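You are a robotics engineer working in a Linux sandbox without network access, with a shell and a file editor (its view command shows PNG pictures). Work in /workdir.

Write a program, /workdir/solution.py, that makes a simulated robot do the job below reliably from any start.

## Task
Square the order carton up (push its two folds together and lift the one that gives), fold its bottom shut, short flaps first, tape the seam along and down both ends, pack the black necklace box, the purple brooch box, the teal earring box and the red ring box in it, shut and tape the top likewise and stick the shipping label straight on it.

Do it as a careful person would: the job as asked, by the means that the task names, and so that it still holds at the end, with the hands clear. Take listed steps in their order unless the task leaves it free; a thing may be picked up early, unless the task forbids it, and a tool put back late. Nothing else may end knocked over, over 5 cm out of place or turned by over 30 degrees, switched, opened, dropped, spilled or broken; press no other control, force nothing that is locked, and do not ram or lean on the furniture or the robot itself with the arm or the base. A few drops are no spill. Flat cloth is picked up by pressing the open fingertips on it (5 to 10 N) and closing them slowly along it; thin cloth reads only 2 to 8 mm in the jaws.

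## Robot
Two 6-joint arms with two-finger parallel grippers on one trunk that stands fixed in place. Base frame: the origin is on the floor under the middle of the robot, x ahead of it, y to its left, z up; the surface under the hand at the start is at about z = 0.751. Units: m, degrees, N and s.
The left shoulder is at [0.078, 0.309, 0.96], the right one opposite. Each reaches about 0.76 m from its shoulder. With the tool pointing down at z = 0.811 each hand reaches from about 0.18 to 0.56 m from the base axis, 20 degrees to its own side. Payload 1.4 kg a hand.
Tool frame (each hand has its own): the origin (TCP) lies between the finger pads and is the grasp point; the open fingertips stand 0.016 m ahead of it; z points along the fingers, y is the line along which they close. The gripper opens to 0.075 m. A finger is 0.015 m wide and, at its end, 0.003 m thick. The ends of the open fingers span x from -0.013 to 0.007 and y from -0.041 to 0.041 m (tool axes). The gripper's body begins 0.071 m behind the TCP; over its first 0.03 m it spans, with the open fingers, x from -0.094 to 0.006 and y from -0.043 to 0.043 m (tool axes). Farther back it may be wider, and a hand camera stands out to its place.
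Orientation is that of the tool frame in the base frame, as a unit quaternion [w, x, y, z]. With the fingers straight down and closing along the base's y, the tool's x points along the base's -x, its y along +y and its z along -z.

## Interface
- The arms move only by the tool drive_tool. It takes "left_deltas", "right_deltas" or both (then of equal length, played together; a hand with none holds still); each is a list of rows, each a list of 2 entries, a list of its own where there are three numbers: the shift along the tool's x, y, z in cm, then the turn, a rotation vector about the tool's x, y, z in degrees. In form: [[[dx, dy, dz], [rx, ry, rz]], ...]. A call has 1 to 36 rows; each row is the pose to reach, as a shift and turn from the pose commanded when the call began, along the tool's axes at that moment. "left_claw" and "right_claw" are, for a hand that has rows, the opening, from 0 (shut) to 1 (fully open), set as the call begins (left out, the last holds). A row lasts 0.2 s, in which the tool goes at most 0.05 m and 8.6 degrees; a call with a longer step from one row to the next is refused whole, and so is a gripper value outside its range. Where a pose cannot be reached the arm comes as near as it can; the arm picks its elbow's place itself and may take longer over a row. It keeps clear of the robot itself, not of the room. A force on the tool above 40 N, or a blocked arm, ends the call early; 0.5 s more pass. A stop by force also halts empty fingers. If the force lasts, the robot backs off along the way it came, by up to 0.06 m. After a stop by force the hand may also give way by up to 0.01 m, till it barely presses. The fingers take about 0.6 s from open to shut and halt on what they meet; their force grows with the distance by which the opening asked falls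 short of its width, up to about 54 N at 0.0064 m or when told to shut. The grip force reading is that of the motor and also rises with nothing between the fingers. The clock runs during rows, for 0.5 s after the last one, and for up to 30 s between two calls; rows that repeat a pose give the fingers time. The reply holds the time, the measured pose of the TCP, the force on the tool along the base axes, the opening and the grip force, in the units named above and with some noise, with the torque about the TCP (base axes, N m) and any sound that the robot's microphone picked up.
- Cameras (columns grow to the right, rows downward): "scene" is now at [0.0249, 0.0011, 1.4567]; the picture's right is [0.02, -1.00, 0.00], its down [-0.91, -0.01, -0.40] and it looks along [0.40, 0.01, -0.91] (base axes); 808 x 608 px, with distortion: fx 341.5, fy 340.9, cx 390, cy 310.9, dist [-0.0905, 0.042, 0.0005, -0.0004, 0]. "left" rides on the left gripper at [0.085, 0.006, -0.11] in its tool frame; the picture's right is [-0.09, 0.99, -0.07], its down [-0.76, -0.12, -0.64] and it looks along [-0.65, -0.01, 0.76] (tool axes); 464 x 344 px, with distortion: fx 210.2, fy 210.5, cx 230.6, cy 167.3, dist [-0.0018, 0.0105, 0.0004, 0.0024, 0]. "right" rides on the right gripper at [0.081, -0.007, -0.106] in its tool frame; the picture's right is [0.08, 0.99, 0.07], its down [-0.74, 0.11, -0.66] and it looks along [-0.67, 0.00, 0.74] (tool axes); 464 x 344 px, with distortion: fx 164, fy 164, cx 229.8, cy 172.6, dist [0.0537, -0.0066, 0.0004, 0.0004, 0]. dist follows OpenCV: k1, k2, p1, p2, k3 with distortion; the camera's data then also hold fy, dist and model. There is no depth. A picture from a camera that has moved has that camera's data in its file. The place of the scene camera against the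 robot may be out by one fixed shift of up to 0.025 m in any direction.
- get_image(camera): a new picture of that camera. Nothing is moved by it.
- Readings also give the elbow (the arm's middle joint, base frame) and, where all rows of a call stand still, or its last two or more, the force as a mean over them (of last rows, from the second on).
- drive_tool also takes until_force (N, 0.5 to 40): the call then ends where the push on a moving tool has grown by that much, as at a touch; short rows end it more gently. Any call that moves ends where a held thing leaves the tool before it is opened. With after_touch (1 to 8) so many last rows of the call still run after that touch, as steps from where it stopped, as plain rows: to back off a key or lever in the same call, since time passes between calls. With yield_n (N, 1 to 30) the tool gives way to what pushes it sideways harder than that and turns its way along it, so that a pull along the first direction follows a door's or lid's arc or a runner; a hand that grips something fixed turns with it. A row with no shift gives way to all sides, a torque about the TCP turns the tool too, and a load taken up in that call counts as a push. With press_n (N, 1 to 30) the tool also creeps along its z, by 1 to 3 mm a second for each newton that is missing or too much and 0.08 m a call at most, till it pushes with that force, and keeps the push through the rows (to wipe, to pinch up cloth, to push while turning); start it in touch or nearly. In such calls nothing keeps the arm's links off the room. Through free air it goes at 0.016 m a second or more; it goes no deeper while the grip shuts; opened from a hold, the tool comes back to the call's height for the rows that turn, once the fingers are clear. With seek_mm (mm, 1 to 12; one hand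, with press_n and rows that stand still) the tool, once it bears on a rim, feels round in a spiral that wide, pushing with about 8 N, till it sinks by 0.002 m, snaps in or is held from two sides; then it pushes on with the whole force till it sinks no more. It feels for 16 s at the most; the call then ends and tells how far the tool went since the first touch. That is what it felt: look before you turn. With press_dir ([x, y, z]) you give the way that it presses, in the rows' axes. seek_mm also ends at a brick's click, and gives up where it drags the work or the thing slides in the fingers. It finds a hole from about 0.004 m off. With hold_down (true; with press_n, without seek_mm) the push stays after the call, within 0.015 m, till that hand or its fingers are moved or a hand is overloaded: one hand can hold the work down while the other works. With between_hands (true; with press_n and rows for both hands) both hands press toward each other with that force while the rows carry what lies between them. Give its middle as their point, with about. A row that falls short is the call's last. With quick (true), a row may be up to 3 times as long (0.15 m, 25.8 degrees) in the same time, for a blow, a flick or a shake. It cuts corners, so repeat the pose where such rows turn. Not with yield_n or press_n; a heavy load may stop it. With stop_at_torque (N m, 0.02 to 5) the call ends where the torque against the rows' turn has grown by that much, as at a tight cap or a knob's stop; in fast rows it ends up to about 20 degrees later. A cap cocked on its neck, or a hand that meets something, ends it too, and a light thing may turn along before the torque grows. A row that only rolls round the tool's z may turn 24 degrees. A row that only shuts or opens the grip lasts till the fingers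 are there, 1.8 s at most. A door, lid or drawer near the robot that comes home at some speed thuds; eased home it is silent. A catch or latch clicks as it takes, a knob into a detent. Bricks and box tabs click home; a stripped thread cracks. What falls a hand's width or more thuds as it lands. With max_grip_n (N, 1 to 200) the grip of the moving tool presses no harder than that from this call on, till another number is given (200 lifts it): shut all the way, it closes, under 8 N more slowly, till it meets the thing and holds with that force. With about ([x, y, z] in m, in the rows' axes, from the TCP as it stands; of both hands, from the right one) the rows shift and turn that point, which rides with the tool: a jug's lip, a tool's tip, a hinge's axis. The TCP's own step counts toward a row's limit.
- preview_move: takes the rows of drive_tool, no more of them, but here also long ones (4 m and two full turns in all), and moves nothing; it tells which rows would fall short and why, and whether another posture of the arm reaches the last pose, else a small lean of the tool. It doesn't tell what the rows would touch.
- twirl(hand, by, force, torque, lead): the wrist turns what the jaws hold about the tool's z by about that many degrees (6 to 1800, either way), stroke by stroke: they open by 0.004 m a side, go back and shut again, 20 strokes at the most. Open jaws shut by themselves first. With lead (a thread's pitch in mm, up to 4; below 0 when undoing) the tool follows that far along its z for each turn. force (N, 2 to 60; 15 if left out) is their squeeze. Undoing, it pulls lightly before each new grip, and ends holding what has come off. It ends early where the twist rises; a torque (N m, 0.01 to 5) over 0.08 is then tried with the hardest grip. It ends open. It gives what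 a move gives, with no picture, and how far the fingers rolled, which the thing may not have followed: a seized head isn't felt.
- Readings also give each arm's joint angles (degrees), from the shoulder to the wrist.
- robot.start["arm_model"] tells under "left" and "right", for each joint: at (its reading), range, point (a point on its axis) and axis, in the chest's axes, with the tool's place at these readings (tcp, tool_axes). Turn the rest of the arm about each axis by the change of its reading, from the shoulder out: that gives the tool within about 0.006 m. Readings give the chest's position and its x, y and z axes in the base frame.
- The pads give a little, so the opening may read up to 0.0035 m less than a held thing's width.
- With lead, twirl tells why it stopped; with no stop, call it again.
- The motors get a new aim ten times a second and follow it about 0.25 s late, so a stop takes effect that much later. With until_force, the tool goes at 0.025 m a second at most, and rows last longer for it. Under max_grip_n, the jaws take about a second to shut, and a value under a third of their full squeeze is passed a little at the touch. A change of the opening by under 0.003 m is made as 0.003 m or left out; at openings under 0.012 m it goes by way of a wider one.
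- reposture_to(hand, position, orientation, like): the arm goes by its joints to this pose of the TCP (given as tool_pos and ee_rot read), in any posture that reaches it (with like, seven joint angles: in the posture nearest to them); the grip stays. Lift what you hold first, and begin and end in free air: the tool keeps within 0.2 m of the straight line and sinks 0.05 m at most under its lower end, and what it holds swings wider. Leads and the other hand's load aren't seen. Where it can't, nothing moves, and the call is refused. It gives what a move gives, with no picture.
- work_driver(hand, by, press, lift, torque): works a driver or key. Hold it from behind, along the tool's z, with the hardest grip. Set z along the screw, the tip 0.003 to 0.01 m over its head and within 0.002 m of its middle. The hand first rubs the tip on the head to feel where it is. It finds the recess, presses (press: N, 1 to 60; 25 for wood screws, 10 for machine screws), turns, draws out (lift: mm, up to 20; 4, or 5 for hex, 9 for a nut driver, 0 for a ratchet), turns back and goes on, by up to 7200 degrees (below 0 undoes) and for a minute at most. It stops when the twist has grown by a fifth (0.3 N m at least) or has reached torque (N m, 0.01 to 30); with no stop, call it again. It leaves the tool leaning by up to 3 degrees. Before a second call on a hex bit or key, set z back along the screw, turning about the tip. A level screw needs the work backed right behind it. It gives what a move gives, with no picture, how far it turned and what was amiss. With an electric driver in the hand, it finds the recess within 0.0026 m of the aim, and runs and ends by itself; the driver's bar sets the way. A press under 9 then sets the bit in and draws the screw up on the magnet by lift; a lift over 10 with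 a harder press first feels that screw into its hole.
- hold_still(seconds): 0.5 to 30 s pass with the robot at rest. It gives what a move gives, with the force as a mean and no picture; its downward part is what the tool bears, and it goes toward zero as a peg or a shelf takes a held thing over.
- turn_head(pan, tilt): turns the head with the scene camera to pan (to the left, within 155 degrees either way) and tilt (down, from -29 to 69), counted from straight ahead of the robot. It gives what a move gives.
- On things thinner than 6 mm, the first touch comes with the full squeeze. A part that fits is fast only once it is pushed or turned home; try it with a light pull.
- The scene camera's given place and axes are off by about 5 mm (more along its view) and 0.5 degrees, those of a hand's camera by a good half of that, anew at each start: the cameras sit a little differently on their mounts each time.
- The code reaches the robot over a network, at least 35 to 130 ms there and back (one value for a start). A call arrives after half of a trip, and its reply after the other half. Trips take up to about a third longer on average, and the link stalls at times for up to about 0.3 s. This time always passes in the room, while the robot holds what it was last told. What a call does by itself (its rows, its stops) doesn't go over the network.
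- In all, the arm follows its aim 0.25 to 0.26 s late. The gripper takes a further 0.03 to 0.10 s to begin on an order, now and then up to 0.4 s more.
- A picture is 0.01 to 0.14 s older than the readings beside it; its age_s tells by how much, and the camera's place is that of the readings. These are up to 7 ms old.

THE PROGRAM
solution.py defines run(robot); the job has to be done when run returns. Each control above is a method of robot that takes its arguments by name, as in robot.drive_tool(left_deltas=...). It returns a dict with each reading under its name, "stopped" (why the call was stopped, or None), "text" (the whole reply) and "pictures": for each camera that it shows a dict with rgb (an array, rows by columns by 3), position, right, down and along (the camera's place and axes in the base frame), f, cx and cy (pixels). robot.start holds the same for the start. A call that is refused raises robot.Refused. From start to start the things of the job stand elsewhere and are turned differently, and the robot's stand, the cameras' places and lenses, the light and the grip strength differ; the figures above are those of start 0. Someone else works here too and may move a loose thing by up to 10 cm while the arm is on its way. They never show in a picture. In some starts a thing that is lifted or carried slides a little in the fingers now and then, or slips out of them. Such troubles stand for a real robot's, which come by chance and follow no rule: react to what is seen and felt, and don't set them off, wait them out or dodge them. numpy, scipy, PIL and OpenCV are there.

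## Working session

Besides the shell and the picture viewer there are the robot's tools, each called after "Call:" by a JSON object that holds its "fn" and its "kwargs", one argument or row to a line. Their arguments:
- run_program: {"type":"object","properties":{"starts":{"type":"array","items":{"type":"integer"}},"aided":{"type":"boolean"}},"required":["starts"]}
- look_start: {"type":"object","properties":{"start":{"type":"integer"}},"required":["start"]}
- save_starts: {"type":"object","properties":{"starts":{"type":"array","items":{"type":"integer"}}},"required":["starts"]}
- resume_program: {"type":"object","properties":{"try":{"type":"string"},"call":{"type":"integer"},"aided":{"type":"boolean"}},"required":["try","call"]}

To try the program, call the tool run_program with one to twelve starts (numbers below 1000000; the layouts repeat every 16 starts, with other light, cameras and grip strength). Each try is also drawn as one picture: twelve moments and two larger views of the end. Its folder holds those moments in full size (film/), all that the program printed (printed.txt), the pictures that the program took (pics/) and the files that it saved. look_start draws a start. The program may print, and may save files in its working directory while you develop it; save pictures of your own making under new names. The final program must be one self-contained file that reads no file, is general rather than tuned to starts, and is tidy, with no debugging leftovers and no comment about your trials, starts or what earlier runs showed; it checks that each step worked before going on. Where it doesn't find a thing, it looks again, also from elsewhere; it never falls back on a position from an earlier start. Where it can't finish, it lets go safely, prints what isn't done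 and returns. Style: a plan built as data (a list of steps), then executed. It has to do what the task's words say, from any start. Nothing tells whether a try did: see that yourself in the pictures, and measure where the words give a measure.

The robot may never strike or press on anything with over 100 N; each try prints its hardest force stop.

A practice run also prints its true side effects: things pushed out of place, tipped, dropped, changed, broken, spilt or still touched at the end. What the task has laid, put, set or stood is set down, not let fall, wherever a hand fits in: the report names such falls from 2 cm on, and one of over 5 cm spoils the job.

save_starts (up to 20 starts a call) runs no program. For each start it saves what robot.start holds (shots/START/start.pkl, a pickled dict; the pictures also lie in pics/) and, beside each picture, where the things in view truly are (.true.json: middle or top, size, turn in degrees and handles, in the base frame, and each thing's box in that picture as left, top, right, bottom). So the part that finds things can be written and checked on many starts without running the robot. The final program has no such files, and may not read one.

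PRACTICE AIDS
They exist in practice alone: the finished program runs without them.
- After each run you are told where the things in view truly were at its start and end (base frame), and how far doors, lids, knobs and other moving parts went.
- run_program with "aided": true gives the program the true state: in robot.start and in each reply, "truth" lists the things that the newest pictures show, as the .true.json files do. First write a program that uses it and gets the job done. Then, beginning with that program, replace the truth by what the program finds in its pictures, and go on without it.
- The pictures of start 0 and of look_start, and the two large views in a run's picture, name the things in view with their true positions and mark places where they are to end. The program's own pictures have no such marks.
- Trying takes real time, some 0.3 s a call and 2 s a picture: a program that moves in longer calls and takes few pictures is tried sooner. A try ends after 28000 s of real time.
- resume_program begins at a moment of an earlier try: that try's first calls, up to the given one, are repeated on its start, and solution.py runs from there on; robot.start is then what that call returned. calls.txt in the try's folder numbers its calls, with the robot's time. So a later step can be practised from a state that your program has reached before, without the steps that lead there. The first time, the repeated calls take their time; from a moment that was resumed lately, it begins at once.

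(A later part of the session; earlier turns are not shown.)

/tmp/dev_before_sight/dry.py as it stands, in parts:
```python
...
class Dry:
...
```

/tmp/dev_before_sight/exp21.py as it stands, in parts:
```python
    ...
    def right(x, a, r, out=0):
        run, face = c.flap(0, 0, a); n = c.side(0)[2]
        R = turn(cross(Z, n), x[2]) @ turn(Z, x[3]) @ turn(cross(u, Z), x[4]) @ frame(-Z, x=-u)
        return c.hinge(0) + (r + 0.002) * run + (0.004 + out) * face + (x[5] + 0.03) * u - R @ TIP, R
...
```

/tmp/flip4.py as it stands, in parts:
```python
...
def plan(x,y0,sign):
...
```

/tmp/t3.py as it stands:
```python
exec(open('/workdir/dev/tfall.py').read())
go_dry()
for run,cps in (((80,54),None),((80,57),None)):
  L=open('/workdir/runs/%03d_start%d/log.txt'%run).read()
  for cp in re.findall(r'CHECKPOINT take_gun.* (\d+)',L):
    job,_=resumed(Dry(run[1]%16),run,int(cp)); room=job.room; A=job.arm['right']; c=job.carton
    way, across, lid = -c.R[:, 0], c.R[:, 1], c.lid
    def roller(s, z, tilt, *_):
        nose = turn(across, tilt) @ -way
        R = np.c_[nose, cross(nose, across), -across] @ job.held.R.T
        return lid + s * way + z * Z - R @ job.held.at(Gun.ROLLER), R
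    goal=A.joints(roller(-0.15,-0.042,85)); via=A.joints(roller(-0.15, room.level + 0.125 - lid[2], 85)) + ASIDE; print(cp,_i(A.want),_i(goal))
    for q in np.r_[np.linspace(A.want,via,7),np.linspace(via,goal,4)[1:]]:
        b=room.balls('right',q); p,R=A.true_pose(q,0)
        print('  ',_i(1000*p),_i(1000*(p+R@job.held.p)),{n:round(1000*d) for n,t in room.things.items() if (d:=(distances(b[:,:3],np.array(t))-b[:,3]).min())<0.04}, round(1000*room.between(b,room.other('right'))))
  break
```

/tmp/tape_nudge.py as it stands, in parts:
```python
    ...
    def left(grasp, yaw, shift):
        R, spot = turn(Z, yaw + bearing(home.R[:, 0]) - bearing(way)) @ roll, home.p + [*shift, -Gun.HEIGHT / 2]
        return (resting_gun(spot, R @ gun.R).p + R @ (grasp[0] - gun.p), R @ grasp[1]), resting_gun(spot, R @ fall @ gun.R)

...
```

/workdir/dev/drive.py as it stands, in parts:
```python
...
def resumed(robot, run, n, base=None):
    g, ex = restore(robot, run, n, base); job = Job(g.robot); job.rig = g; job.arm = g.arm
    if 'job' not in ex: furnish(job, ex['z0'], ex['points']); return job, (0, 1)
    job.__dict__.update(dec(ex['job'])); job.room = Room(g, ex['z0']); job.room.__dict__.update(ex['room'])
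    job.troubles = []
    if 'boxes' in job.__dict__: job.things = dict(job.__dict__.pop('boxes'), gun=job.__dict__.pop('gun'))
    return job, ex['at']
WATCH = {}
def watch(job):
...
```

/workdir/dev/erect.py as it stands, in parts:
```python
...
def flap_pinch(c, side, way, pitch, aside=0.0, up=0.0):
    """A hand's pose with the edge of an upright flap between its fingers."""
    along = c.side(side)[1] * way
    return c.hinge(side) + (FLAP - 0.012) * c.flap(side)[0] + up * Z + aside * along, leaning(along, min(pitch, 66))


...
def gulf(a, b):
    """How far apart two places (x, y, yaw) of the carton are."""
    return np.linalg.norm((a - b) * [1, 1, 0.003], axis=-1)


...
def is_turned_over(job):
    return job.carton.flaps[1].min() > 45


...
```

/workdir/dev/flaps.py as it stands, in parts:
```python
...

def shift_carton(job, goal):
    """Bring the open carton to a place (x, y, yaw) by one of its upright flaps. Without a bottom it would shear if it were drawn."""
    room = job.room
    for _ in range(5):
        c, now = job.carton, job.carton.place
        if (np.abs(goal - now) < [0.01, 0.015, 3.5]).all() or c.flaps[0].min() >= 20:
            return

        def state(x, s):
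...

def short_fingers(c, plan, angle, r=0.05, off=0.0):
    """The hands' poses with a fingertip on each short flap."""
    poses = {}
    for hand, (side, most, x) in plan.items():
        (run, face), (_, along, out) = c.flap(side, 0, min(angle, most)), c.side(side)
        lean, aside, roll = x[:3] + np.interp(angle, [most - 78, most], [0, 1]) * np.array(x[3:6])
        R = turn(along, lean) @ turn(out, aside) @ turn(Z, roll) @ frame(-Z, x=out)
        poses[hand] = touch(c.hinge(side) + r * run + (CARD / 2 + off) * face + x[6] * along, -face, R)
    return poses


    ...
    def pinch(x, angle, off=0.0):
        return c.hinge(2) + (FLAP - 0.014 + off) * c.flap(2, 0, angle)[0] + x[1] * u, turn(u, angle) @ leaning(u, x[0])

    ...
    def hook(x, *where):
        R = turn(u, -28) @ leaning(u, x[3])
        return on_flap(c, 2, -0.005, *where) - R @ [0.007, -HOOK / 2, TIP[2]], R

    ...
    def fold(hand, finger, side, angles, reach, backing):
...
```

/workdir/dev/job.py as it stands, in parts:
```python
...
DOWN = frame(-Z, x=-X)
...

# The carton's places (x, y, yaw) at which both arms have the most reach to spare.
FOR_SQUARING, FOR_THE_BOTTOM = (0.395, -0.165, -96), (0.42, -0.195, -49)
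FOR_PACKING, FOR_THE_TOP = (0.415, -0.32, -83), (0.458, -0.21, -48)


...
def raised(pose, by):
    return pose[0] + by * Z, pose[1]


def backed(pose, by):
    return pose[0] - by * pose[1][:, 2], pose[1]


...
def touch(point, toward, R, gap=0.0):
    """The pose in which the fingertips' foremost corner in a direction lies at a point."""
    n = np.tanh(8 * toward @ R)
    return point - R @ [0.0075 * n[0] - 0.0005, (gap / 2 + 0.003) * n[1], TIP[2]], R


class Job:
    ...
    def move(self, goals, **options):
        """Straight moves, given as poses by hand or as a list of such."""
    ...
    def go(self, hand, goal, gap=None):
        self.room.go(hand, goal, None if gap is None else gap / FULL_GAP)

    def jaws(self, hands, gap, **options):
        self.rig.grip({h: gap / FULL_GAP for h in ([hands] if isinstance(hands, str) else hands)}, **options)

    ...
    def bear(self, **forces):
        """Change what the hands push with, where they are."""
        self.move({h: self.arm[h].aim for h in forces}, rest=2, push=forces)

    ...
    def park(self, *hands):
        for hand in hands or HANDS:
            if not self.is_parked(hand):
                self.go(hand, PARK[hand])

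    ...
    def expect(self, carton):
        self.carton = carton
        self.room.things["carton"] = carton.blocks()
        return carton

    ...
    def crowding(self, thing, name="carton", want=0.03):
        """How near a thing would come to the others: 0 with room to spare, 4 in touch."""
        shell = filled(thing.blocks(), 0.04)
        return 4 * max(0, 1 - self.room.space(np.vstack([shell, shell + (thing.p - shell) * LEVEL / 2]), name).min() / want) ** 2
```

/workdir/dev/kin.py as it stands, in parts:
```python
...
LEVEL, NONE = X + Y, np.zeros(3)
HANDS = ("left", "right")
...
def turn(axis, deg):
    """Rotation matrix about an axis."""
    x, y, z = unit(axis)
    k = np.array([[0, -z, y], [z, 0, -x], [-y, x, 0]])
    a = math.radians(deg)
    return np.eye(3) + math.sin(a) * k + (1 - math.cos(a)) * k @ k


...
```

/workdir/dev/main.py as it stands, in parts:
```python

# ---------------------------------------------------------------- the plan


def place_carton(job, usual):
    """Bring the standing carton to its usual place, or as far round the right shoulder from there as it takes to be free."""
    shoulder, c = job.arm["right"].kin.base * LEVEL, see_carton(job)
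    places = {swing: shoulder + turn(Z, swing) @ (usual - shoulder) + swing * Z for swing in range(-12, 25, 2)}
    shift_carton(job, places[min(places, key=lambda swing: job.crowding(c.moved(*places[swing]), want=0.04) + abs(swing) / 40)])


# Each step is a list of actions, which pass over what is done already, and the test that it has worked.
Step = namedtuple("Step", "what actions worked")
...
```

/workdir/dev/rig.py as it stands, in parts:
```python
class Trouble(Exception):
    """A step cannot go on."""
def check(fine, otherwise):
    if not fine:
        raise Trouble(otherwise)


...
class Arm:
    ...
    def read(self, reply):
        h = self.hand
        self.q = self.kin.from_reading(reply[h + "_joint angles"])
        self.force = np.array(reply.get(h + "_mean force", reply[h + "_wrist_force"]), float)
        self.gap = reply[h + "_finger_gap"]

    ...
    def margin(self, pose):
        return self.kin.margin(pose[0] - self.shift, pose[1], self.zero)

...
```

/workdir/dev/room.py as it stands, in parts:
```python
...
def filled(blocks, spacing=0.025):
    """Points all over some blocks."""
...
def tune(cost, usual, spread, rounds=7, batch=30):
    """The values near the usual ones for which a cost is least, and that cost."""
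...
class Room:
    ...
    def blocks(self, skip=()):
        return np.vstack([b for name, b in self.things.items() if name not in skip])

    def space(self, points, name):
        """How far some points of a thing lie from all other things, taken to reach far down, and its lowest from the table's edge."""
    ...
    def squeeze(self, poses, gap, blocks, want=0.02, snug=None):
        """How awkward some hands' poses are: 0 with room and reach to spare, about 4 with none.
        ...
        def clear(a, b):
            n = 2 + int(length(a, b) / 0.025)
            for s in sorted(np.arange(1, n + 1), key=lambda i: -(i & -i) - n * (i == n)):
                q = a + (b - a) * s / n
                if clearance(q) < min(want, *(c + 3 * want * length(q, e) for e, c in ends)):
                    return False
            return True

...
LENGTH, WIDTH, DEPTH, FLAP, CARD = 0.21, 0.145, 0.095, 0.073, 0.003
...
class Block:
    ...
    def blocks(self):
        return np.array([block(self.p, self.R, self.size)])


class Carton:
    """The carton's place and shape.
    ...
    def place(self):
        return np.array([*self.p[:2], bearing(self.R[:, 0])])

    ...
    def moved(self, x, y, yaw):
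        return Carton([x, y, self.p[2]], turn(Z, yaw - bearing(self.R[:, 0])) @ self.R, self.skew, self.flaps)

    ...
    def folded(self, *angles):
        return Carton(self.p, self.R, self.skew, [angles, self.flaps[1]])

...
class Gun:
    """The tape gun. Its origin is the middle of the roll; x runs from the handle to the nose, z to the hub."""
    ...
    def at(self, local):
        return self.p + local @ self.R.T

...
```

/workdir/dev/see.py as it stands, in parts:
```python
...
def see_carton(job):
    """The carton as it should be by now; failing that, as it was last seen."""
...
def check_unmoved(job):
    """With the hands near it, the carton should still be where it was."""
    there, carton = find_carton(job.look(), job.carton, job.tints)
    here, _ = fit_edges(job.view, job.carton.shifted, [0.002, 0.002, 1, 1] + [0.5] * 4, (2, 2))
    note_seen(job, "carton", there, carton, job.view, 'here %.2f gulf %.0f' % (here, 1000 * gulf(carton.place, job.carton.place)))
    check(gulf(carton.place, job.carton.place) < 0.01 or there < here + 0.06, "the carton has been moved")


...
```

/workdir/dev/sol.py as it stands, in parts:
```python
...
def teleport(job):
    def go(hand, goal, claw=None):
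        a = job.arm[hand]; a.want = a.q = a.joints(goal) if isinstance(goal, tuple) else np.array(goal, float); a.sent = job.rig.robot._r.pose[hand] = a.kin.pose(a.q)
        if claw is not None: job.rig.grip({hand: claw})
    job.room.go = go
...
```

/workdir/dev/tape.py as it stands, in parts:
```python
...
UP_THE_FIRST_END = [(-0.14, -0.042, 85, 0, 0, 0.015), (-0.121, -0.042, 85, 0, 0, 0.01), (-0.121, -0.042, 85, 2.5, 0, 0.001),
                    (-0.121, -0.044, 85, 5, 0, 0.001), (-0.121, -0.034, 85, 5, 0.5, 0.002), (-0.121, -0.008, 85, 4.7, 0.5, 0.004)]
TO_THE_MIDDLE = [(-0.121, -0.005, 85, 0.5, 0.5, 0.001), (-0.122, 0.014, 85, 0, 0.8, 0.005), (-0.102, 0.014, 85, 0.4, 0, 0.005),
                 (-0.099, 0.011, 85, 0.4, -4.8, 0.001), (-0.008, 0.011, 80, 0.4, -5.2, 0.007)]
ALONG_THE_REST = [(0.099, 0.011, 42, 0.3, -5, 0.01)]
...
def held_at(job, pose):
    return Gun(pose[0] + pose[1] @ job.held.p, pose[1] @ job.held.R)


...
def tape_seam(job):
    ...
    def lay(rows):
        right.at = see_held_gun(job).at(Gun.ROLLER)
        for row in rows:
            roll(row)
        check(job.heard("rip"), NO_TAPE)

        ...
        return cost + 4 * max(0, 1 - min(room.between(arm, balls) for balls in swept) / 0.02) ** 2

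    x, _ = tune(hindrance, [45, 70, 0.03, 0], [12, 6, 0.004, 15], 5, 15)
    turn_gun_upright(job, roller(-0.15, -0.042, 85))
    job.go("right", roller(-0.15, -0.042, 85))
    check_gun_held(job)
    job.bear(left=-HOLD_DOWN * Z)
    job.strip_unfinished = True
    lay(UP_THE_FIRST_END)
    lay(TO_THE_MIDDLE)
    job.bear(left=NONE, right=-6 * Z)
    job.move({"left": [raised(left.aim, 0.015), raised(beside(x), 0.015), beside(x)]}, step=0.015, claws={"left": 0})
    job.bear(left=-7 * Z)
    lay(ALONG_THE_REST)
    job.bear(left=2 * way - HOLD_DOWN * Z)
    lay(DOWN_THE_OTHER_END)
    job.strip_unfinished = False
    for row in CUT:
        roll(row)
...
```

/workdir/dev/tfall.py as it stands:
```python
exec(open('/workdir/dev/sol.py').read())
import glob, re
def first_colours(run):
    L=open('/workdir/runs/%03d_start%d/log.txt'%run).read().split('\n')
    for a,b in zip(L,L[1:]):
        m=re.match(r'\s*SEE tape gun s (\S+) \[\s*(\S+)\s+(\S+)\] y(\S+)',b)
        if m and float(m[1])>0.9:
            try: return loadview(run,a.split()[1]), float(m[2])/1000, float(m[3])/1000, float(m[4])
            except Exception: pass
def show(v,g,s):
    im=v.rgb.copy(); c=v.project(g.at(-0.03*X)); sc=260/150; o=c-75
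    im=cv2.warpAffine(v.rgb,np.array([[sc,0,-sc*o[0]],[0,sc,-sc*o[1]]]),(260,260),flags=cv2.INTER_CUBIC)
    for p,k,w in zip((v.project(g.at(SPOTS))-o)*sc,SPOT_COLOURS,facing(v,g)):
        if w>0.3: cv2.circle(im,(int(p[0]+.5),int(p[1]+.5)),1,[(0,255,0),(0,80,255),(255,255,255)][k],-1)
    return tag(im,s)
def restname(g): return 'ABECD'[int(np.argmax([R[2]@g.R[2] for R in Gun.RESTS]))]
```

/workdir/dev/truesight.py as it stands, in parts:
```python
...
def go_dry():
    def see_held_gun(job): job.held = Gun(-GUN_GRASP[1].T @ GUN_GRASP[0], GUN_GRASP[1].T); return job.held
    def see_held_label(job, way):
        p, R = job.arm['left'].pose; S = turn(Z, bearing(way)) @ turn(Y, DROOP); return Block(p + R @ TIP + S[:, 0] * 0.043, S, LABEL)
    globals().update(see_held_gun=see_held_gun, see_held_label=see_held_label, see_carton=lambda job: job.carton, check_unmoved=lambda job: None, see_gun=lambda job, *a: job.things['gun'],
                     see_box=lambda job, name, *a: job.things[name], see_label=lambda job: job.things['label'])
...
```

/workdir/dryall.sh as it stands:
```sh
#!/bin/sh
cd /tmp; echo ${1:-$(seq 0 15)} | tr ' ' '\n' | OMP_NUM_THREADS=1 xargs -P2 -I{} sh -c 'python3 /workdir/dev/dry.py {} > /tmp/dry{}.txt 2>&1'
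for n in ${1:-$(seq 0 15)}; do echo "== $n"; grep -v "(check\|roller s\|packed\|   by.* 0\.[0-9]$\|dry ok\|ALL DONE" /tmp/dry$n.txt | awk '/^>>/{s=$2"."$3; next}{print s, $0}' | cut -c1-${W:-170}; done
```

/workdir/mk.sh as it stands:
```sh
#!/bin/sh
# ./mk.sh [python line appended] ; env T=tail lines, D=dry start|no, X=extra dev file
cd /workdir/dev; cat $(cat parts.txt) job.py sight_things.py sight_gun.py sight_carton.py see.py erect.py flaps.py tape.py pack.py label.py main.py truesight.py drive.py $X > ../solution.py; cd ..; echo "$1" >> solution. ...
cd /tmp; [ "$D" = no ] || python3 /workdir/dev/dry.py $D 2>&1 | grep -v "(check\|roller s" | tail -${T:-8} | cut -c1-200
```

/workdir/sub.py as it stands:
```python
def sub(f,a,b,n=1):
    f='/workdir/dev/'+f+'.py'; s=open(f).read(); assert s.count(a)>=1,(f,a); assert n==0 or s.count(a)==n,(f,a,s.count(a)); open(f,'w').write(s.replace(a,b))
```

```bash
cd /workdir && cat > /tmp/e.py <<'EOF'
from sub import sub
sub('flaps', '''            more = np.clip(more + job.arm[hand].felt - force, -2.5, 2.5)
        check(apart''', '''            more = np.clip(more + job.arm[hand].felt - force, -2.5, 2.5)

    def check_flat(hand):
        check(apart''')
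sub('flaps', '''    fold("left", hook, 2, (16, 32, 50, 70, 90), 0.053, NONE)
''', '''    fold("left", hook, 2, (16, 32, 50), 0.053, NONE)
    job.expect(c.folded(*np.maximum(c.flaps[0], [0, 0, 40, 0])))
    job.move({"left": [hook(x, 70, 0.044), hook(x, 90, 0.042)], "right": job.arm["right"].aim}, step=0.005,
             push={"left": [-3 * v - 6 * Z, -v - 7 * Z], "right": [2 * v, v]})
    check_flat("left")
''')
sub('flaps', '''0.06, -7 * Z)
''', '''0.06, -7 * Z)
    check_flat("right")
''')
sub('tape', '''job.move({"left": [raised(backed(left.aim, 0.005), 0.02), raised(backed(left.aim, 0.04), 0.04)]})''', '''job.move({"left": [raised(backed(left.aim, 0.005), 0.02), raised(backed(left.aim, 0.02), 0.035)]})''')
EOF
PYTHONPATH=. python3 /tmp/e.py; D=no ./mk.sh; cd /tmp; cat > /tmp/t2.py <<'EOF'
exec(open('/workdir/dev/sol.py').read())
go_dry(); LOGS=[]
def log(*a): LOGS.append(' '.join(map(str,a)))
def turn_gun_upright(*a): pass
def trial(place, st=75, n=126):
    job,_=resumed(Dry(st%16),(88,st),n); teleport(job); watch(job); WATCH.clear(); LOGS.clear()
    job.expect(job.carton.moved(*place)); e=1000*job.room.space(filled(job.carton.blocks(),0.04),'carton').min(); out=[]
    for f in (fold_long_flaps,take_gun,tape_seam):
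        try: f(job)
        except (Trouble,job.rig.robot.Refused) as t: out.append('T:'+str(t)[4:9])
        w=dict(WATCH); WATCH.clear()
        if f is not take_gun: out.append('l%.0f r%.0f a%.0f'%(w['lm'][0]/2.5,w['rm'][0]/2.5,w['arms'][0]) if 'lm' in w and 'rm' in w else '-')
    return 'e%.0f '%e+' / '.join(out)
for x in map(float,sys.argv[1:]):
    for y in (-0.17,-0.2,-0.23,-0.26):
        print(x,y,' | '.join(trial(np.array([x,y,yaw])) for yaw in (-43,-49,-55,-61)),flush=True)
EOF
(OMP_NUM_THREADS=1 python3 /tmp/t2.py 0.42 0.435 > /tmp/o1 2>&1 &  OMP_NUM_THREADS=1 python3 /tmp/t2.py 0.45 0.465 > /tmp/o2 2>&1; wait); cat /tmp/o1 /tmp/o2 | tail -18 | cut -c1-220
```

```text
0.42 -0.17 e-22 l32 r42 a73 / l38 r28 a34 | e-21 l28 r42 a77 / l31 r29 a23 | e-18 l16 r43 a87 / T:left  / l7 r26 a-11 | e-15 l20 r30 a83 / l5 r23 a-43
0.42 -0.2 e-18 l29 r37 a70 / l36 r27 a37 | e-17 l11 r40 a72 / l31 r30 a29 | e-14 l22 r38 a62 / l22 r27 a8 | e-11 l19 r38 a92 / l9 r24 a-43
0.42 -0.23 e-15 l20 r37 a61 / l26 r22 a40 | e-13 l24 r39 a54 / l28 r29 a32 | e-11 l21 r40 a89 / l-2 r28 a11 | e-7 l14 r26 a74 / l4 r25 a-8
0.42 -0.26 e-11 l10 r35 a71 / l29 r17 a43 | e-9 l19 r37 a63 / l25 r24 a34 | e-7 l16 r42 a57 / l20 r29 a23 | e-3 l11 r38 a66 / T:left  / l2 r27 a-1
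0.435 -0.17 e-7 l30 r42 a73 / l36 r26 a33 | e-6 l26 r45 a77 / l32 r30 a16 | e-3 l23 r39 a67 / T:left  / l38 r33 a73 | e0 l17 r30 a84 / l4 r25 a-42
0.435 -0.2 e-3 l26 r38 a70 / l34 r25 a36 | e-2 l25 r44 a58 / l29 r28 a27 | e0 l17 r32 a83 / T:left  / l6 r29 a-5 | e4 l18 r40 a93 / l9 r26 a-41
0.435 -0.23 e0 l10 r41 a72 / l31 r22 a39 | e2 l21 r40 a54 / l26 r27 a31 | e4 l10 r43 a58 / l-0 r30 a9 | e8 l14 r33 a70 / l21 r28 a-30
0.435 -0.26 e4 l16 r44 a72 / l27 r17 a42 | e6 l14 r39 a49 / l22 r24 a33 | e8 l12 r35 a62 / l18 r28 a21 | e12 l9 r38 a78 / l7 r29 a-9
0.45 -0.17 e8 l28 r42 a73 / l34 r24 a32 | e9 l11 r40 a81 / l24 r28 a18 | e12 l21 r43 a86 / l26 r30 a-21 | e15 l19 r41 a97 / T:left  / l-0 r27 a-69
0.45 -0.2 e11 l18 r41 a82 / l31 r22 a35 | e13 l23 r42 a93 / l30 r26 a24 | e15 l20 r45 a69 / T:left  / l8 r30 a-11 | e19 l14 r42 a94 / l-2 r28 a-42
0.45 -0.23 e15 l16 r37 a71 / l28 r20 a38 | e17 l15 r40 a83 / l23 r24 a29 | e19 l13 r42 a59 / l8 r28 a7 | e23 l10 r43 a81 / T:left  / l5 r30 a-37
0.45 -0.26 e19 l19 r25 a85 / l25 r16 a41 | e20 l15 r43 a64 / l19 r22 a32 | e23 l12 r35 a66 / l11 r26 a18 | e26 l8 r41 a77 / l6 r30 a-5
0.465 -0.17 e23 l23 r46 a61 / l30 r21 a31 | e24 l23 r45 a62 / l29 r25 a12 | e26 l20 r45 a92 / l18 r29 a-23 | e30 l15 r44 a97 / T:left  / l38 r32 a106
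0.465 -0.2 e26 l24 r40 a55 / l29 r19 a34 | e28 l23 r47 a79 / l30 r24 a20 | e30 l14 r35 a75 / l7 r28 a-8 | e34 l12 r36 a83 / l2 r30 a-37
0.465 -0.23 e30 l18 r46 a73 / l26 r17 a37 | e32 l15 r39 a47 / l19 r22 a28 | e34 l12 r39 a64 / l5 r26 a6 | e38 l10 r36 a54 / l7 r30 a-36
0.465 -0.26 e34 l13 r37 a64 / l22 r13 a39 | e35 l14 r33 a70 / l15 r19 a31 | e38 l12 r28 a97 / l14 r24 a17 | e40 T:left  / - / l9 r28 a-34
```

```bash
cd /tmp; sed -e 's/n=126/n=406/' -e 's/for f in (fold_long_flaps,take_gun,tape_seam)/for f in (partial(fold_short_flaps,usual=BENDING),trap_short_flaps,fold_long_flaps,take_gun,tape_seam)/' -e 's/(-43,-49,-55,-61)/(-44,-48,-54)/' -e 's/(-0.17,-0.2,-0.23,-0.26)/(-0.18,-0.21,-0.245)/' -e "s/l%.0f r%.0f a%.0f/%.0f,%.0f,%.0f/" -e "s#' / '#' '#" t2.py > t3.py
(OMP_NUM_THREADS=1 python3 /tmp/t3.py 0.44 0.458 > /tmp/o1 2>&1 &  OMP_NUM_THREADS=1 python3 /tmp/t3.py 0.475 0.49 > /tmp/o2 2>&1; wait); cat /tmp/o1 /tmp/o2 | tail -18 | cut -c1-220
```

```text
0.44 -0.18 e2 29,17,23 21,10,25 30,43,69 37,25,32 | e3 29,13,30 15,12,35 28,39,71 31,30,32 | e5 30,18,36 15,20,30 24,33,76 36,30,6
0.44 -0.21 e6 23,13,21 27,9,21 26,46,66 34,18,35 | e6 24,12,25 20,12,34 24,42,67 31,24,30 | e8 25,14,38 16,15,39 19,36,72 34,31,11
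0.44 -0.245 e10 16,13,17 28,7,35 21,47,64 30,11,39 | e11 16,14,18 23,9,39 18,47,66 27,17,33 | e13 18,12,28 18,12,48 18,41,77 26,25,24
0.458 -0.18 e20 27,14,25 18,9,37 27,47,69 34,26,31 | e21 27,18,25 16,11,37 25,43,71 27,31,31 | e22 28,13,41 13,15,39 20,37,76 T:left  2,32,-10
0.458 -0.21 e24 22,12,24 21,8,40 23,48,66 31,19,34 | e24 22,11,24 19,9,40 21,47,69 26,25,38 | e26 23,13,31 14,12,49 15,40,72 23,33,10
0.458 -0.245 e28 13,10,21 25,5,46 17,45,65 27,12,37 | e29 14,11,27 22,8,48 14,48,66 24,18,32 | e31 15,17,28 27,10,28 15,41,63 10,26,13
0.475 -0.18 e37 25,8,27 20,9,36 24,46,69 31,27,34 | e37 25,13,27 18,10,37 21,48,72 19,32,22 | e39 26,11,27 13,12,42 16,41,76 12,35,2
0.475 -0.21 e41 19,15,19 20,7,47 20,45,68 29,20,33 | e41 19,14,24 21,9,40 17,47,69 25,26,34 | e43 20,17,26 23,11,28 24,42,76 20,34,5
0.475 -0.245 e37 11,12,23 25,3,47 13,43,66 24,13,36 | e43 12,13,25 24,7,46 14,44,78 21,19,31 | e46 12,12,32 24,8,39 16,48,70 13,28,14
0.49 -0.18 e52 22,11,19 20,5,39 21,44,70 30,27,32 | e52 23,13,33 19,8,38 18,46,72 21,30,20 | e54 24,12,32 15,11,43 21,43,89 21,33,-11
0.49 -0.21 e55 17,12,20 29,3,26 17,43,68 26,21,32 | e56 17,14,26 20,8,46 14,43,58 25,27,27 | e58 18,13,29 20,9,39 20,45,69 9,32,-8
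0.49 -0.245 e25 11,10,29 23,1,43 12,41,58 21,14,35 | e31 12,9,32 23,4,47 16,42,78 17,20,33 | e39 11,12,35 23,9,48 15,42,79 16,29,9
```

```bash
cd /workdir && grep -n "FOR_THE\|FOR_PACK" dev/{job,erect,flaps,tape,pack,label,main}.py | cut -c1-170; cat dev/erect.py
```

```text
dev/job.py:10:FOR_SQUARING, FOR_THE_BOTTOM = (0.395, -0.165, -96), (0.42, -0.195, -49)
dev/job.py:11:FOR_PACKING, FOR_THE_TOP = (0.415, -0.32, -83), (0.458, -0.21, -48)
dev/main.py:20:         [partial(fold_short_flaps, usual=TUCKING), partial(place_carton, usual=FOR_THE_BOTTOM), *TAPING], is_taped),
dev/main.py:23:           [partial(place_carton, usual=FOR_PACKING), partial(take_out_fallen_box, name=name), partial(pack_box, name=name)],
dev/main.py:26:         [partial(place_carton, usual=FOR_THE_TOP), partial(fold_short_flaps, usual=BENDING), trap_short_flaps, *TAPING], is_taped),


# ---------------------------------------------------------------- squaring the carton up and turning it over

FLAT, FLAT_GYRATION = (LENGTH + WIDTH, DEPTH + 2 * FLAP), 0.1
OPENING = [0, 20, 12, 0.02, 56, 18, 5, -0.055], [0.01, 12, 12, 0.02, 8, 6, 5, 0.012]
STILL_FLAT = "the carton has not opened"
OPENED, AJAR, SHEARED, FLAP_GAP = 87.0, 30.0, 151.0, 0.058


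def opening_hands(c, x, angle, off=0.0, up=0.0):
    """The left fingers lean away from their fold and stop the lower layer; the right ones overhang theirs and lift the upper."""
    u, v = c.R[:, 0], -c.R[:, 2]
    R = turn(v, -np.interp(angle, [50, 90], [19, 37])) @ leaning(v, x[1])
    S = turn(v, 3 - max(0, angle - 40) * 0.35) @ leaning(v, x[2])
    foot = c.corners()[0] + x[0] * v + (up - CARD) * Z + (np.interp(angle, [54, 85], [0, abs(x[3])]) - 0.007) * u
    wall = turn(v, -angle) @ u
    edge = foot + (LENGTH + 0.001) * u + WIDTH * wall - np.interp(angle, [0, 10, 20, 45], [-0.001, 0, 0.004, 0.012]) * Z
    return {"left": (foot + np.interp(angle, [40, 52], [0, 0.025]) * wall - off * u - R @ [0.007 * np.tanh(x[1] / 5), -0.003, TIP[2]], R),
            "right": (edge + off * u - S @ [0.007 * np.tanh(x[2] / 5), 0.003, TIP[2]], S)}


def flap_grasp(c, x, gap=0.0, off=0.0):
    """The left hand's pose with the back wall's bottom flap between its fingers, near the lower one."""
    way, tilt, pitch, aside = np.minimum(x, [64, 26, 18, 0])
    R = c.R @ turn(X, -pitch) @ frame(turn(Y, -way) @ -Z, x=-X) @ turn(X, tilt)
    bite = 0.024 / math.cos(math.radians(way))
    return c.hinge(2) + c.R @ [max(aside, -0.07), 0, FLAP + off] - R @ [0.007, -0.35 * gap, TIP[2] - bite], R


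def flap_pinch(c, side, way, pitch, aside=0.0, up=0.0):
    """A hand's pose with the edge of an upright flap between its fingers."""
    along = c.side(side)[1] * way
    return c.hinge(side) + (FLAP - 0.012) * c.flap(side)[0] + up * Z + aside * along, leaning(along, min(pitch, 66))


def opening_cost(job, c, x, want=0.012):
    """How awkward it is to open a flat carton and then take hold of it."""
    room, blocks = job.room, job.room.blocks(["carton", "table"])
    opened = c.sheared(AJAR)
    return (sum(room.squeeze(opening_hands(c, x, *key), 0, blocks, want) for key in ((0, 0.008), (AJAR, 0.01), (60,), (OPENED,)))
            + sum(room.squeeze({"left": flap_grasp(opened, x[4:], FLAP_GAP, off)}, FLAP_GAP, blocks, want) for off in (0, 0.03))
            + 100 * max(0, abs(x[0]) - 0.03, abs(x[3]) - 0.06) + max(0, max(x[1:3]) - 35) / 3)


def opening_plan(job):
    return tune(partial(opening_cost, job, job.carton), *OPENING, 5, 15)


def pushed(place, push):
    """Where the flat carton (x, y, yaw) gets to, and with it the fingertip that pushes it, and the way of the push.

    A push is: the edge, how far aside from its middle, and how far.
    """
    edge, aside, far = push.T
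    first, bend = np.radians(place[..., 2] + 90 * edge), -aside * far / FLAT_GYRATION ** 2
    middle, way = place[..., 0] + 1j * place[..., 1] + far * np.exp(1j * (first + bend / 2)), np.exp(1j * (first + bend))
    finger = middle + way * (1j * aside - np.where(edge % 2, FLAT[1], FLAT[0]) / 2)
    return [np.stack([v.real, v.imag, last], -1) for v, last in ((middle, place[..., 2] + np.degrees(bend)), (finger, 0 * far), (way, 0 * far))]


def gulf(a, b):
    """How far apart two places (x, y, yaw) of the carton are."""
    return np.linalg.norm((a - b) * [1, 1, 0.003], axis=-1)


def opening_place(job):
    """A place near the flat carton at which it can be opened."""
    c = job.carton

    def cost(place, x, want):
        return opening_cost(job, c.moved(*place), x, want) + 2 * job.crowding(c.moved(*place)) + 12 * gulf(place, c.place)

    place, _ = tune(lambda x: cost(x, OPENING[0], 0.025), [0.435, -0.25, -97], [0.025, 0.06, 11], 5, 30)
    return tune(lambda x: cost(x[:3], x[3:], 0.022), [*place, *OPENING[0]], [0.012, 0.012, 6, *OPENING[1]], 8, 20)[0][:3]


def first_pushes(job, goal):
    """The pushes with which the shortest ways of the flat carton to a goal begin."""
    pushes = np.array([(edge, aside, stroke / (1 + (aside / FLAT_GYRATION) ** 2))
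                       for edge, aside, stroke in product(range(4), np.linspace(-0.1, 0.1, 9), (0.018, 0.03, 0.045, 0.07, 0.1))])
    rim = np.array([(edge, aside * FLAT[1 - edge % 2] / 2, 0) for edge, aside in product(range(4), np.linspace(-1, 1, 7)[1:])])

    def space(points):
        return job.room.space(points + job.room.level * Z, "carton")

    places, spent, first, best = np.array([job.carton.place]), np.zeros(1), None, np.full(len(pushes), np.inf)
    for _ in range(4):
        before, push = places.repeat(len(pushes), 0), np.tile(pushes, (len(places), 1))
        first = np.arange(len(pushes)) if first is None else first.repeat(len(pushes))
        (_, start, way), (places, end, _) = pushed(before, push * LEVEL), pushed(before, push)
        outlines = [pushed(p[:, None], np.tile(rim.T[..., None], len(p)).transpose(1, 2, 0))[1] for p in (places, (before + places) / 2)]
        faults = [0.012 - space(outline).min(1) for outline in outlines] + [0.022 - space(start - 0.015 * way), 0.36 - places[:, 0]]
        faults += [limit for p in (start - 0.015 * way, end) for limit in (0.245 - p[:, 0], p[:, 0] - 0.64)]
        spent = spent.repeat(len(pushes)) + 0.005 + 0.08 * gulf(places, before) + 4 * np.maximum(faults, 0).sum(0)
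        score = spent + gulf(places, goal)
        np.minimum.at(best, first, score)
        order = score.argsort()
        keep = order[np.sort(np.unique(np.round(places[order] / [0.015, 0.015, 6]), axis=0, return_index=True)[1])[:40]]
        places, spent, first = places[keep], spent[keep], first[keep]
    return pushes[best.argsort()], np.sort(best)


def place_flat_carton(job):
    """Push the flat carton by its edges till both hands have room at its folds."""
    room, goal = job.room, None
    for _ in range(10):
        c, blocks = job.carton, room.blocks(["carton", "table"])
        awkward = opening_plan(job)[1] if c.skew < 20 else 0
        if awkward < 1.2:
            return
        if goal is None:
            goal = opening_place(job)
            log('   goal', c.place, goal)
        pushes, scores = first_pushes(job, goal)
        if scores[0] > gulf(goal, c.place) and awkward < 6 or gulf(goal, c.place) < 0.01:
            return

        def finger(push, x, s, off=0.0, up=0.0):
            _, point, way = pushed(c.place, push * [1, 1, s])
            R = turn(Y, -x[0]) @ turn(X, x[1]) @ turn(Z, x[2]) @ DOWN
            return touch(point - off * way, way, R)[0] * LEVEL + touch((room.level + 0.001 + up) * Z, -Z, R)[0] * Z, R

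        plans, keys = [], ((0, 0.012, 0.04), (0, 0.012), (0.5,), (1, 0.008))
        for push, score in zip(pushes, scores):
            if len(plans) == 12 or any(plan[0] < score + 0.005 for plan in plans):
                break
            hand = "left" if pushed(c.place, push)[1][1] > -0.02 else "right"
            x, cost = tune(lambda x: sum(room.squeeze({hand: finger(push, x, *key)}, 0, blocks, 0.015) for key in keys),
                           [10, 0, 0], [12, 8, 35], 4, 12)
            plans.append((score + cost / 100, hand, push, x))
        _, hand, push, x = min(plans, key=lambda plan: plan[0])
        log('   push', hand, push, x, len(plans), '->', pushed(c.place, push)[0])
        job.go(hand, finger(push, x, 0, 0.012, 0.04), 0)
        check_unmoved(job)
        job.move({hand: [finger(push, x, 0, 0.012)] + [finger(push, x, s) for s in np.linspace(0, 1, 5)]}, step=0.01)
        job.move({hand: [finger(push, x, 1, 0.008), finger(push, x, 1, 0.008, 0.04)]})
        job.expect(c.moved(*pushed(c.place, push)[0]))
        job.park(hand)
        see_carton(job)
    raise Trouble("the flat carton does not get to a free place")


def open_carton(job):
    """Push the two folds together and lift the one that gives."""
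    c = job.carton
    if c.skew > 20:
        return
    x, _ = opening_plan(job)
    u, start, hard = c.R[:, 0], max(0, c.skew - 3), 14 + 3 * job.troubles.count(STILL_FLAT)
    amiss = dict.fromkeys(HANDS, NONE)

    def hands(*state):
        return {h: (p + amiss[h], R) for h, (p, R) in opening_hands(c, x, *state).items()}

    def lift(angles, step, stop, down, push, **options):
        job.move([hands(a) for a in angles], step=step, push={"left": stop * u - down * Z, "right": push}, **options)

    job.go("left", hands(start, 0.005, 0.05)["left"], 0)
    job.go("right", hands(start, 0.013, 0.05)["right"], 0)
    check_unmoved(job)
    job.move({"left": hands(start, 0.003, 0.012)["left"], "right": hands(start, 0.013, 0.015)["right"]}, step=0.015)
    job.move({"left": hands(start)["left"], "right": hands(start, 0.013)["right"]}, step=0.005, push={"left": -6 * Z})
    lift([start], 0.005, 0, 6, NONE, rest=1)
    lift([start], 0.005, 5, 6, -7 * u, rest=4)
    amiss.update({h: np.clip((arm.pose[0] - arm.aim[0]) @ u * 0.7, -0.01, 0.01) * u for h, arm in job.arm.items()})
    lift([start + 4.7], 0.002, hard, 6, -(hard + 3) * u)
    lift([start + 9.5], 0.003, hard, 6, -(hard + 3) * u)
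    lift([start + 15, start + 20], 0.006, 7, 3, -8 * u)
    lift(np.linspace(start + 25, 40, 4), 0.013, 4, 0, -4 * u - Z)
    lift(np.linspace(45, OPENED, 9), 0.012, 2.5, 0, -2.5 * u - Z)
    lift(np.linspace(OPENED, AJAR, 12), 0.008, 0, 0, NONE)
    job.move([hands(AJAR, 0.01), hands(AJAR, 0.01, 0.04)])
    job.expect(c.sheared(AJAR))
    job.park()
    check(see_carton(job).skew > 20, STILL_FLAT)


def stand_carton_up(job):
    """Take the opened carton by its upper bottom flap and stand it on its top flaps."""
    room, c = job.room, job.carton
    if c.R[2, 2] > 0.9:
        return

    def poses(x):
        end = Carton([x[4], x[5], room.level + DEPTH / 2 + FLAP], turn(Z, x[6]), c.skew)
        shut, flush, down = flap_grasp(c, x[:4]), *(flap_grasp(m, x[:4] * [1, 0, 0, 1]) for m in (c, end))
        load = (filled(c.blocks(), 0.3) - flush[0]) @ flush[1]

        def clear(pose):
            return raised(pose, max(0, room.level + 0.04 - pose[0][2] - (load @ pose[1][2]).min()))

        return end, [flap_grasp(c, x[:4], FLAP_GAP, off) for off in (0.035, 0)] + [clear(blend(shut, down, s)) for s in (0.1, 0.4, 0.7, 1)] + [down]

    def cost(x):
        end, way = poses(x)
        return (sum(room.squeeze({"left": pose}, FLAP_GAP, blocks, 0.015) for pose in way) + 2 * job.crowding(end)
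                + room.squeeze({"left": flap_pinch(end, 3, -1, 55, 0, 0.045), "right": flap_pinch(end, 1, 1, 30, 0, 0.045)}, 0.04, blocks) / 2)

    blocks = room.blocks(["carton"])
    x, _ = tune(cost, [*OPENING[0][4:], 0.41, -0.19, -65], [*OPENING[1][4:], 0.025, 0.03, 12], 7, 20)
    end, way = poses(x)
    log('   grasp', x)
    job.go("left", way[0], FLAP_GAP)
    check_unmoved(job)
    job.move({"left": way[1]}, step=0.01)
    job.pinch("left")
    job.move({"left": way[2:-1]})
    job.move({"left": way[-1]}, step=0.01)
    job.jaws("left", 0.03)
    job.move({"left": backed(way[-2], 0.01)})
    job.expect(end)
    job.park()
    check(see_carton(job).R[2, 2] > 0.9, "the carton does not stand")


def is_square(job):
    return job.carton.R[2, 2] > 0.9 and abs(job.carton.skew - 89) < 6


def square_carton(job):
    """Each hand takes a short flap, and they shear the walls so far past square that they spring back to it."""
    room, far, blocks = job.room, SHEARED, job.room.blocks(["carton"])

    def awkward(place):
        square = job.carton.sheared(90).moved(*place)
        return 4 * job.crowding(square, want=0.022) + sum(room.squeeze(short_fingers(square, TUCKING, a), 0, blocks) for a in (0, 145))

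    goal, _ = tune(awkward, FOR_SQUARING, [0.015, 0.025, 8], 6, 20)
    for _ in range(4):
        c = job.carton
        if is_square(job):
            return

        def state(x, s):
            keys = [[c.skew, *c.place, *x[:2]], [far, *x[8:], *x[:2] + x[2:4]], [90, *goal, *x[:2] + x[4:6]]]
            skew, *place, yaw, left, right = (np.interp(s, [0, 1, 2], values) for values in np.transpose(keys))
            return Carton([*place, c.p[2]], turn(Z, yaw), skew), {"left": (3, -1, left, x[6]), "right": (1, 1, right, x[7])}

        def hands(x, s, up=0.0):
            m, grips = state(x, s)
            return {h: flap_pinch(m, *grip, up) for h, grip in grips.items()}

        def cost(x):
            return (sum(room.squeeze(hands(x, s, up), up, blocks) for s, up in ((0, 0.045), (0.5, 0.012), (1, 0.012), (2, 0.04)))
                    + 3 * sum(job.crowding(state(x, s)[0], want=0.02) for s in (0.5, 1, 1.5)))

        x, _ = tune(cost, [45, 28, 0, 0, 0, 0, 0, 0, *goal + [0, 0, 100 - far]], [12, 12, 6, 6, 6, 6, 0.008, 0.008, 0.02, 0.025, 12], 8, 24)
        log('   square', x)
        for hand in HANDS:
            job.go(hand, hands(x, 0, 0.045)[hand], 0.04)
        check_unmoved(job)
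        job.move(hands(x, 0), step=0.02)
        job.pinch(*HANDS)
        job.move([hands(x, s, 0.012) for s in np.linspace(0, 1, 14)], step=0.02)
        job.move([hands(x, s, 0.012) for s in np.linspace(1, 2, 9)[1:]] + [hands(x, 2)], step=0.02)
        job.jaws(HANDS, 0.024)
        job.move(hands(x, 2, 0.04))
        job.expect(state(x, 2)[0])
        job.park()
        skew = see_carton(job).skew
        far = np.clip(far + 90 - skew if (far > 90) == (skew < 90) else 180 - far + skew - 90, 20, 160)
    raise Trouble("the carton does not stay square")


def is_turned_over(job):
    return job.carton.flaps[1].min() > 45


def turn_carton_over(job):
    """Clamp the carton between two fingertips, lift it so that it swings round, and lay it on its taped end."""
    room, c = job.room, job.carton
    out, deep, end, clamp = 0.066, 0.078, LENGTH / 2 + CARD, 5.5

    def state(x, s, off=0.0):
        """From 0 to 1 the carton is lifted, till 2 carried, till 3 laid down."""
        k = np.interp(s, [0.5, 2], [0, 1])
        K, foot = turn(Z, x[12] * k) @ c.R, np.r_[c.p[:2], room.level]
        R = K @ turn(Y, np.interp(s, [0, 0.4, 0.8, 1, 2, 3], [0, 18, 46, 100, 100, 180]))
        up = foot - out * c.R[:, 0] + np.interp(s, [0, 1], [0.17 - deep, 0.215]) * Z
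        arc = turn(Y, np.interp(s, [2, 3], [-85, 0])) @ [end + out, 0, deep] - end * X
        down = [x[13], x[14], room.level + np.interp(s, [2, 2.1], [0.03, 0])] + turn(Z, x[12]) @ c.R @ arc
        axle, across, hands = up + np.interp(s, [1, 2], [0, 1]) * (down - up), K[:, 1], {}
        for hand, side, (first, last) in zip(HANDS, (1, -1), x[:12].reshape(2, 2, 3)):
            lean, pitch, roll = first + k * (last - first)
            axes = K @ turn(Y, -pitch) @ turn(X, -side * lean) @ DOWN @ turn(Z, side * roll)
            hands[hand] = touch(axle + side * across * (WIDTH / 2 + CARD + off), -side * across, axes)
        return Carton(axle + R @ [out, 0, deep - 0.05], R, c.skew, c.flaps), across, hands

    def cost(x):
        keys = [state(x, *key) for key in ((0, 0), (0, 0.02), (1, 0), (2, 0), (3, 0), (3, 0.02))]
        return sum(room.squeeze(hands, 0, blocks, snug=m.blocks()) for m, _, hands in keys) + sum(job.crowding(m) for m, _, _ in keys[2:5])

    def carry(stages, force, **options):
        _, across, hands = zip(*(state(x, s) for s in stages))
        job.move(list(hands), step=0.02, spin=8, **options,
                 push={h: [force * (0.08 * Z - side * n) for n in across] for h, side in zip(HANDS, (1, -1))})

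    blocks = room.blocks(["carton"])
    x, _ = tune(cost, [42, 50, -18, 42, 40, -18, 42, 12, -16, 42, 35, -16, 32, 0.465, -0.2], [5, 12, 3] * 4 + [10, 0.012, 0.015], 8, 20)
    for hand in HANDS:
        job.go(hand, state(x, 0, 0.02)[2][hand], 0)
    check_unmoved(job)
    carry([0], 0)
    carry([0], clamp, rest=2)
    over, _, hands = state(x, 3, 0.025)
    job.expect(Carton([*over.p[:2], room.level + DEPTH / 2 + CARD / 2], over.R @ turn(Y, 180), 90, [[0] * 4, [90] * 4]))
    for a, b in pairwise([0, 0.4, 0.8, 1, 2, 2.1, 2.3, 2.5, 2.75, 3]):
        carry(np.linspace(a, b, round((b - a) / 0.05) + 1)[1:], clamp)
    carry([3], 0, rest=2)
    job.move(hands, step=0.02)
    job.park()
    see_carton(job)
```

```bash
cd /workdir && cat > /tmp/e.py <<'EOF'
from sub import sub
sub('job', '''# The carton's places (x, y, yaw) at which both arms have the most reach to spare.
FOR_SQUARING, FOR_THE_BOTTOM = (0.395, -0.165, -96), (0.42, -0.195, -49)
FOR_PACKING, FOR_THE_TOP = (0.415, -0.32, -83), (0.458, -0.21, -48)
''', '''# The carton's places (x, y, yaw) at which the arms have reach to spare, the best one first.
FOR_SQUARING = 0.395, -0.165, -96
FOR_THE_BOTTOM = np.array(list(product((0.42, 0.405, 0.435, 0.45, 0.462, 0.472), (-0.195, -0.175, -0.215, -0.235), [-47])))
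FOR_THE_TOP = np.array(list(product((0.458, 0.44, 0.47, 0.482), (-0.205, -0.18, -0.225), [-48])))
FOR_PACKING = np.array([[0.078, -0.32, swing - 83] + turn(Z, swing) @ (0.337 * X) for swing in sorted(range(-12, 25, 2), key=abs)])
''')
sub('main', '''def place_carton(job, usual):
    """Bring the standing carton to its usual place, or as far round the right shoulder from there as it takes to be free."""
    shoulder, c = job.arm["right"].kin.base * LEVEL, see_carton(job)
    places = {swing: shoulder + turn(Z, swing) @ (usual - shoulder) + swing * Z for swing in range(-12, 25, 2)}
    shift_carton(job, places[min(places, key=lambda swing: job.crowding(c.moved(*places[swing]), want=0.04) + abs(swing) / 40)])


''', '')
sub('main', "the plan\n\n\n", "the plan\n\n")
for n in ('FOR_THE_BOTTOM', 'FOR_PACKING', 'FOR_THE_TOP'): sub('main', 'usual=' + n, 'places=' + n)
src = open('dev/flaps.py').read()
a, b = src.index('def shift_carton'), src.index('def short_fingers')
new = '''def carry_by_a_flap(job, goal):
    """Take the open carton toward a place by one of its upright flaps. Without a bottom it would shear if it were drawn."""
    room, c = job.room, job.carton

    def state(x, s):
        return c.moved(*(c.place + s * min(1, x[2]) * (goal - c.place)))

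    def hold(hand, side, way, x, s, up=0.0):
        return {hand: flap_pinch(state(x, s), side, way, *x[:2], up)}

    def stretch(how, x):
        return 8 * (1 - x[2]) - min(12, *(job.arm[how[0]].margin(hold(*how, x, *key)[how[0]]) for key in keys))

    def cost(how, x):
        return 5 * max(0, 1 - x[2]) + sum(room.squeeze(hold(*how, x, s, up), 0.03, blocks, snug=np.delete(state(x, s).blocks(), 4 + how[1], 0))
                                          for s, up in keys)

    blocks, keys = room.blocks(["carton"]), ((0, 0), (0, 0.042), (1, 0), (1, 0.042))
    guesses = sorted(min((stretch(how, x) + abs(x[0] - 25) / 40 + how[1] % 2, how, x) for x in product(range(-45, 66, 10), [0], [1.1, 0.5]))
                     for how in product(HANDS, np.flatnonzero(c.flaps[0] < 20), (1, -1)))
    x, _, how = min(((*tune(partial(cost, how), x, [12, 0.012, 0.1], 3, 12), how) for _, how, x in guesses[:3]),
                    key=lambda plan: round(plan[1], 1))
    log('   by', how[0], int(how[1]), how[2], x, '%.1f' % _)
    job.go(how[0], hold(*how, x, 0, 0.042)[how[0]], 0.04)
    check_unmoved(job)
    job.move(hold(*how, x, 0), step=0.02)
    job.pinch(how[0])
    job.move([hold(*how, x, s, 0.004 if is_turned_over(job) else 0.03) for s in np.linspace(0, 1, 7)] + [hold(*how, x, 1)], step=0.02)
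    job.jaws(how[0], 0.025)
    job.move(hold(*how, x, 1, 0.042))
    job.expect(state(x, 1))


def clamping(middle, K, angles, off=0.0):
    """The hands' poses with a fingertip on each long wall; each hand has its lean, pitch and roll."""
    return {hand: touch(middle + side * K[:, 1] * (WIDTH / 2 + CARD + off), -side * K[:, 1],
                        K @ turn(Y, -pitch) @ turn(X, -side * lean) @ DOWN @ turn(Z, side * roll))
            for hand, side, (lean, pitch, roll) in zip(HANDS, (1, -1), np.reshape(angles, (2, 3)))}


def slide_between_hands(job, goal):
    """Slide a carton whose flaps are all folded to a place."""
    room, c, blocks = job.room, job.carton, job.room.blocks(["carton"])
    states = [c.moved(*place) for place in np.linspace(c.place, goal, 5)]

    def hands(x, m, off=0.0):
        return clamping(m.p + 0.015 * Z, m.R, x, off)

    x, _ = tune(lambda x: sum(room.squeeze(hands(x, m, off), 0, blocks, snug=m.blocks()) for m, off in product(states[::4], (0, 0.02))),
                [42, 35, -18] * 2, [5, 15, 3] * 2)
    for hand in HANDS:
        job.go(hand, hands(x, c, 0.02)[hand], 0)
    check_unmoved(job)
    job.move(hands(x, c), step=0.01)
    job.bear(left=-4 * c.R[:, 1], right=4 * c.R[:, 1])
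    job.move([hands(x, m) for m in states], step=0.01, spin=4,
             push={"left": [-4 * m.R[:, 1] for m in states], "right": [4 * m.R[:, 1] for m in states]})
    job.bear(left=NONE, right=NONE)
    job.move(hands(x, job.expect(states[-1]), 0.02))


def place_carton(job, places):
    """Bring the standing carton to the best of some places that is free."""
    c = see_carton(job)
    goal = min(places, key=lambda place: job.crowding(c.moved(*place), want=0.04) + 4 * gulf(place, places[0]))
    for _ in range(5):
        upright = c.flaps[0].min() < 20
        if (np.abs(goal - c.place) < np.array([0.01, 0.015, 3.5]) * (1 if upright else 2)).all():
            return
        (carry_by_a_flap if upright else slide_between_hands)(job, goal)
        job.park()
        c = see_carton(job)
    raise Trouble("the carton does not stay where it is put")


'''
open('dev/flaps.py', 'w').write(src[:a] + new + src[b:])
sub('erect', '''        axle, across, hands = up + np.interp(s, [1, 2], [0, 1]) * (down - up), K[:, 1], {}
        for hand, side, (first, last) in zip(HANDS, (1, -1), x[:12].reshape(2, 2, 3)):
            lean, pitch, roll = first + k * (last - first)
            axes = K @ turn(Y, -pitch) @ turn(X, -side * lean) @ DOWN @ turn(Z, side * roll)
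            hands[hand] = touch(axle + side * across * (WIDTH / 2 + CARD + off), -side * across, axes)
        return Carton(axle + R @ [out, 0, deep - 0.05], R, c.skew, c.flaps), across, hands
''', '''        axle = up + np.interp(s, [1, 2], [0, 1]) * (down - up)
        return Carton(axle + R @ [out, 0, deep - 0.05], R, c.skew, c.flaps), K[:, 1], clamping(axle, K, x[:6] + k * (x[6:12] - x[:6]), off)
''')
sub('erect', "[42, 50, -18, 42, 40, -18, 42, 12, -16, 42, 35, -16,", "[42, 50, -18, 42, 12, -16, 42, 40, -18, 42, 35, -16,")
sub('tape', '''(-0.122, 0.014, 85, 0, 0.8, 0.005), (-0.102, 0.014, 85, 0.4, 0, 0.005),
                 (-0.099, 0.011, 85, 0.4, -4.8, 0.001)''', '''(-0.122, 0.016, 85, 0, 0.8, 0.005), (-0.102, 0.016, 85, 0.4, 0, 0.005),
                 (-0.099, 0.011, 85, 0.4, -4.8, 0.001)''')
sub('tape', '''    lay(UP_THE_FIRST_END)
''', '''    lay(UP_THE_FIRST_END)
    lid = lid + way * np.clip((held_at(job, right.pose).at(Gun.ROLLER) - lid) @ way + 0.12, -0.006, 0.006)
''')
EOF
PYTHONPATH=. python3 /tmp/e.py; ./dryall.sh "11 13" 2>&1 | tail -20 | cut -c1-200; ls runs/088_start63/*s.png | tail -3;  ls runs/088_start75/*s.png | tail -1
```

```text
10.- GIVEN UP 10
== 13
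1.3    grasp [ 60.292  23.422  10.006  -0.05    0.403  -0.181 -62.854]
1.4    square [  60.079   31.48    -6.088   -5.495   -0.988    2.821    0.003   -0.009    0.431   -0.106 -128.493]
2.4    WATCH rm3@2301
2.5   tune turn_gun_upright [0.436 -0.55] 4.8 3:rm9 4:r>carto29
5.2    WATCH rm2@2537
8.1   tune fold_short_flaps [42 -0.885 6 -5 -3 -0.972 -0.003] 3.6 3:rsnug1@137
10.1   nudge [0 25 0] 0.0
10.1   nudge [0 25 0] 0.0
10.1   nudge [0 25 0] 0.0
10.1   nudge [0 25 0] 0.0
10.1   nudge [0 25 0] 0.0
10.1   nudge [0 25 0] 0.0
10.1   nudge [0 25 0] 0.0
10.1   nudge [0 25 0] 0.0
10.1   nudge [0 25 0] 0.0
10.1 TROUBLE right_gun the tape gun does not come to lie as it should [2488] raise Trouble("the tape gun does not come to lie as it should")
10.-    WATCH r>gun6@2442
10.- GIVEN UP 10
runs/088_start63/554s.png
runs/088_start63/555s.png
runs/088_start63/559s.png
runs/088_start75/559s.png
```

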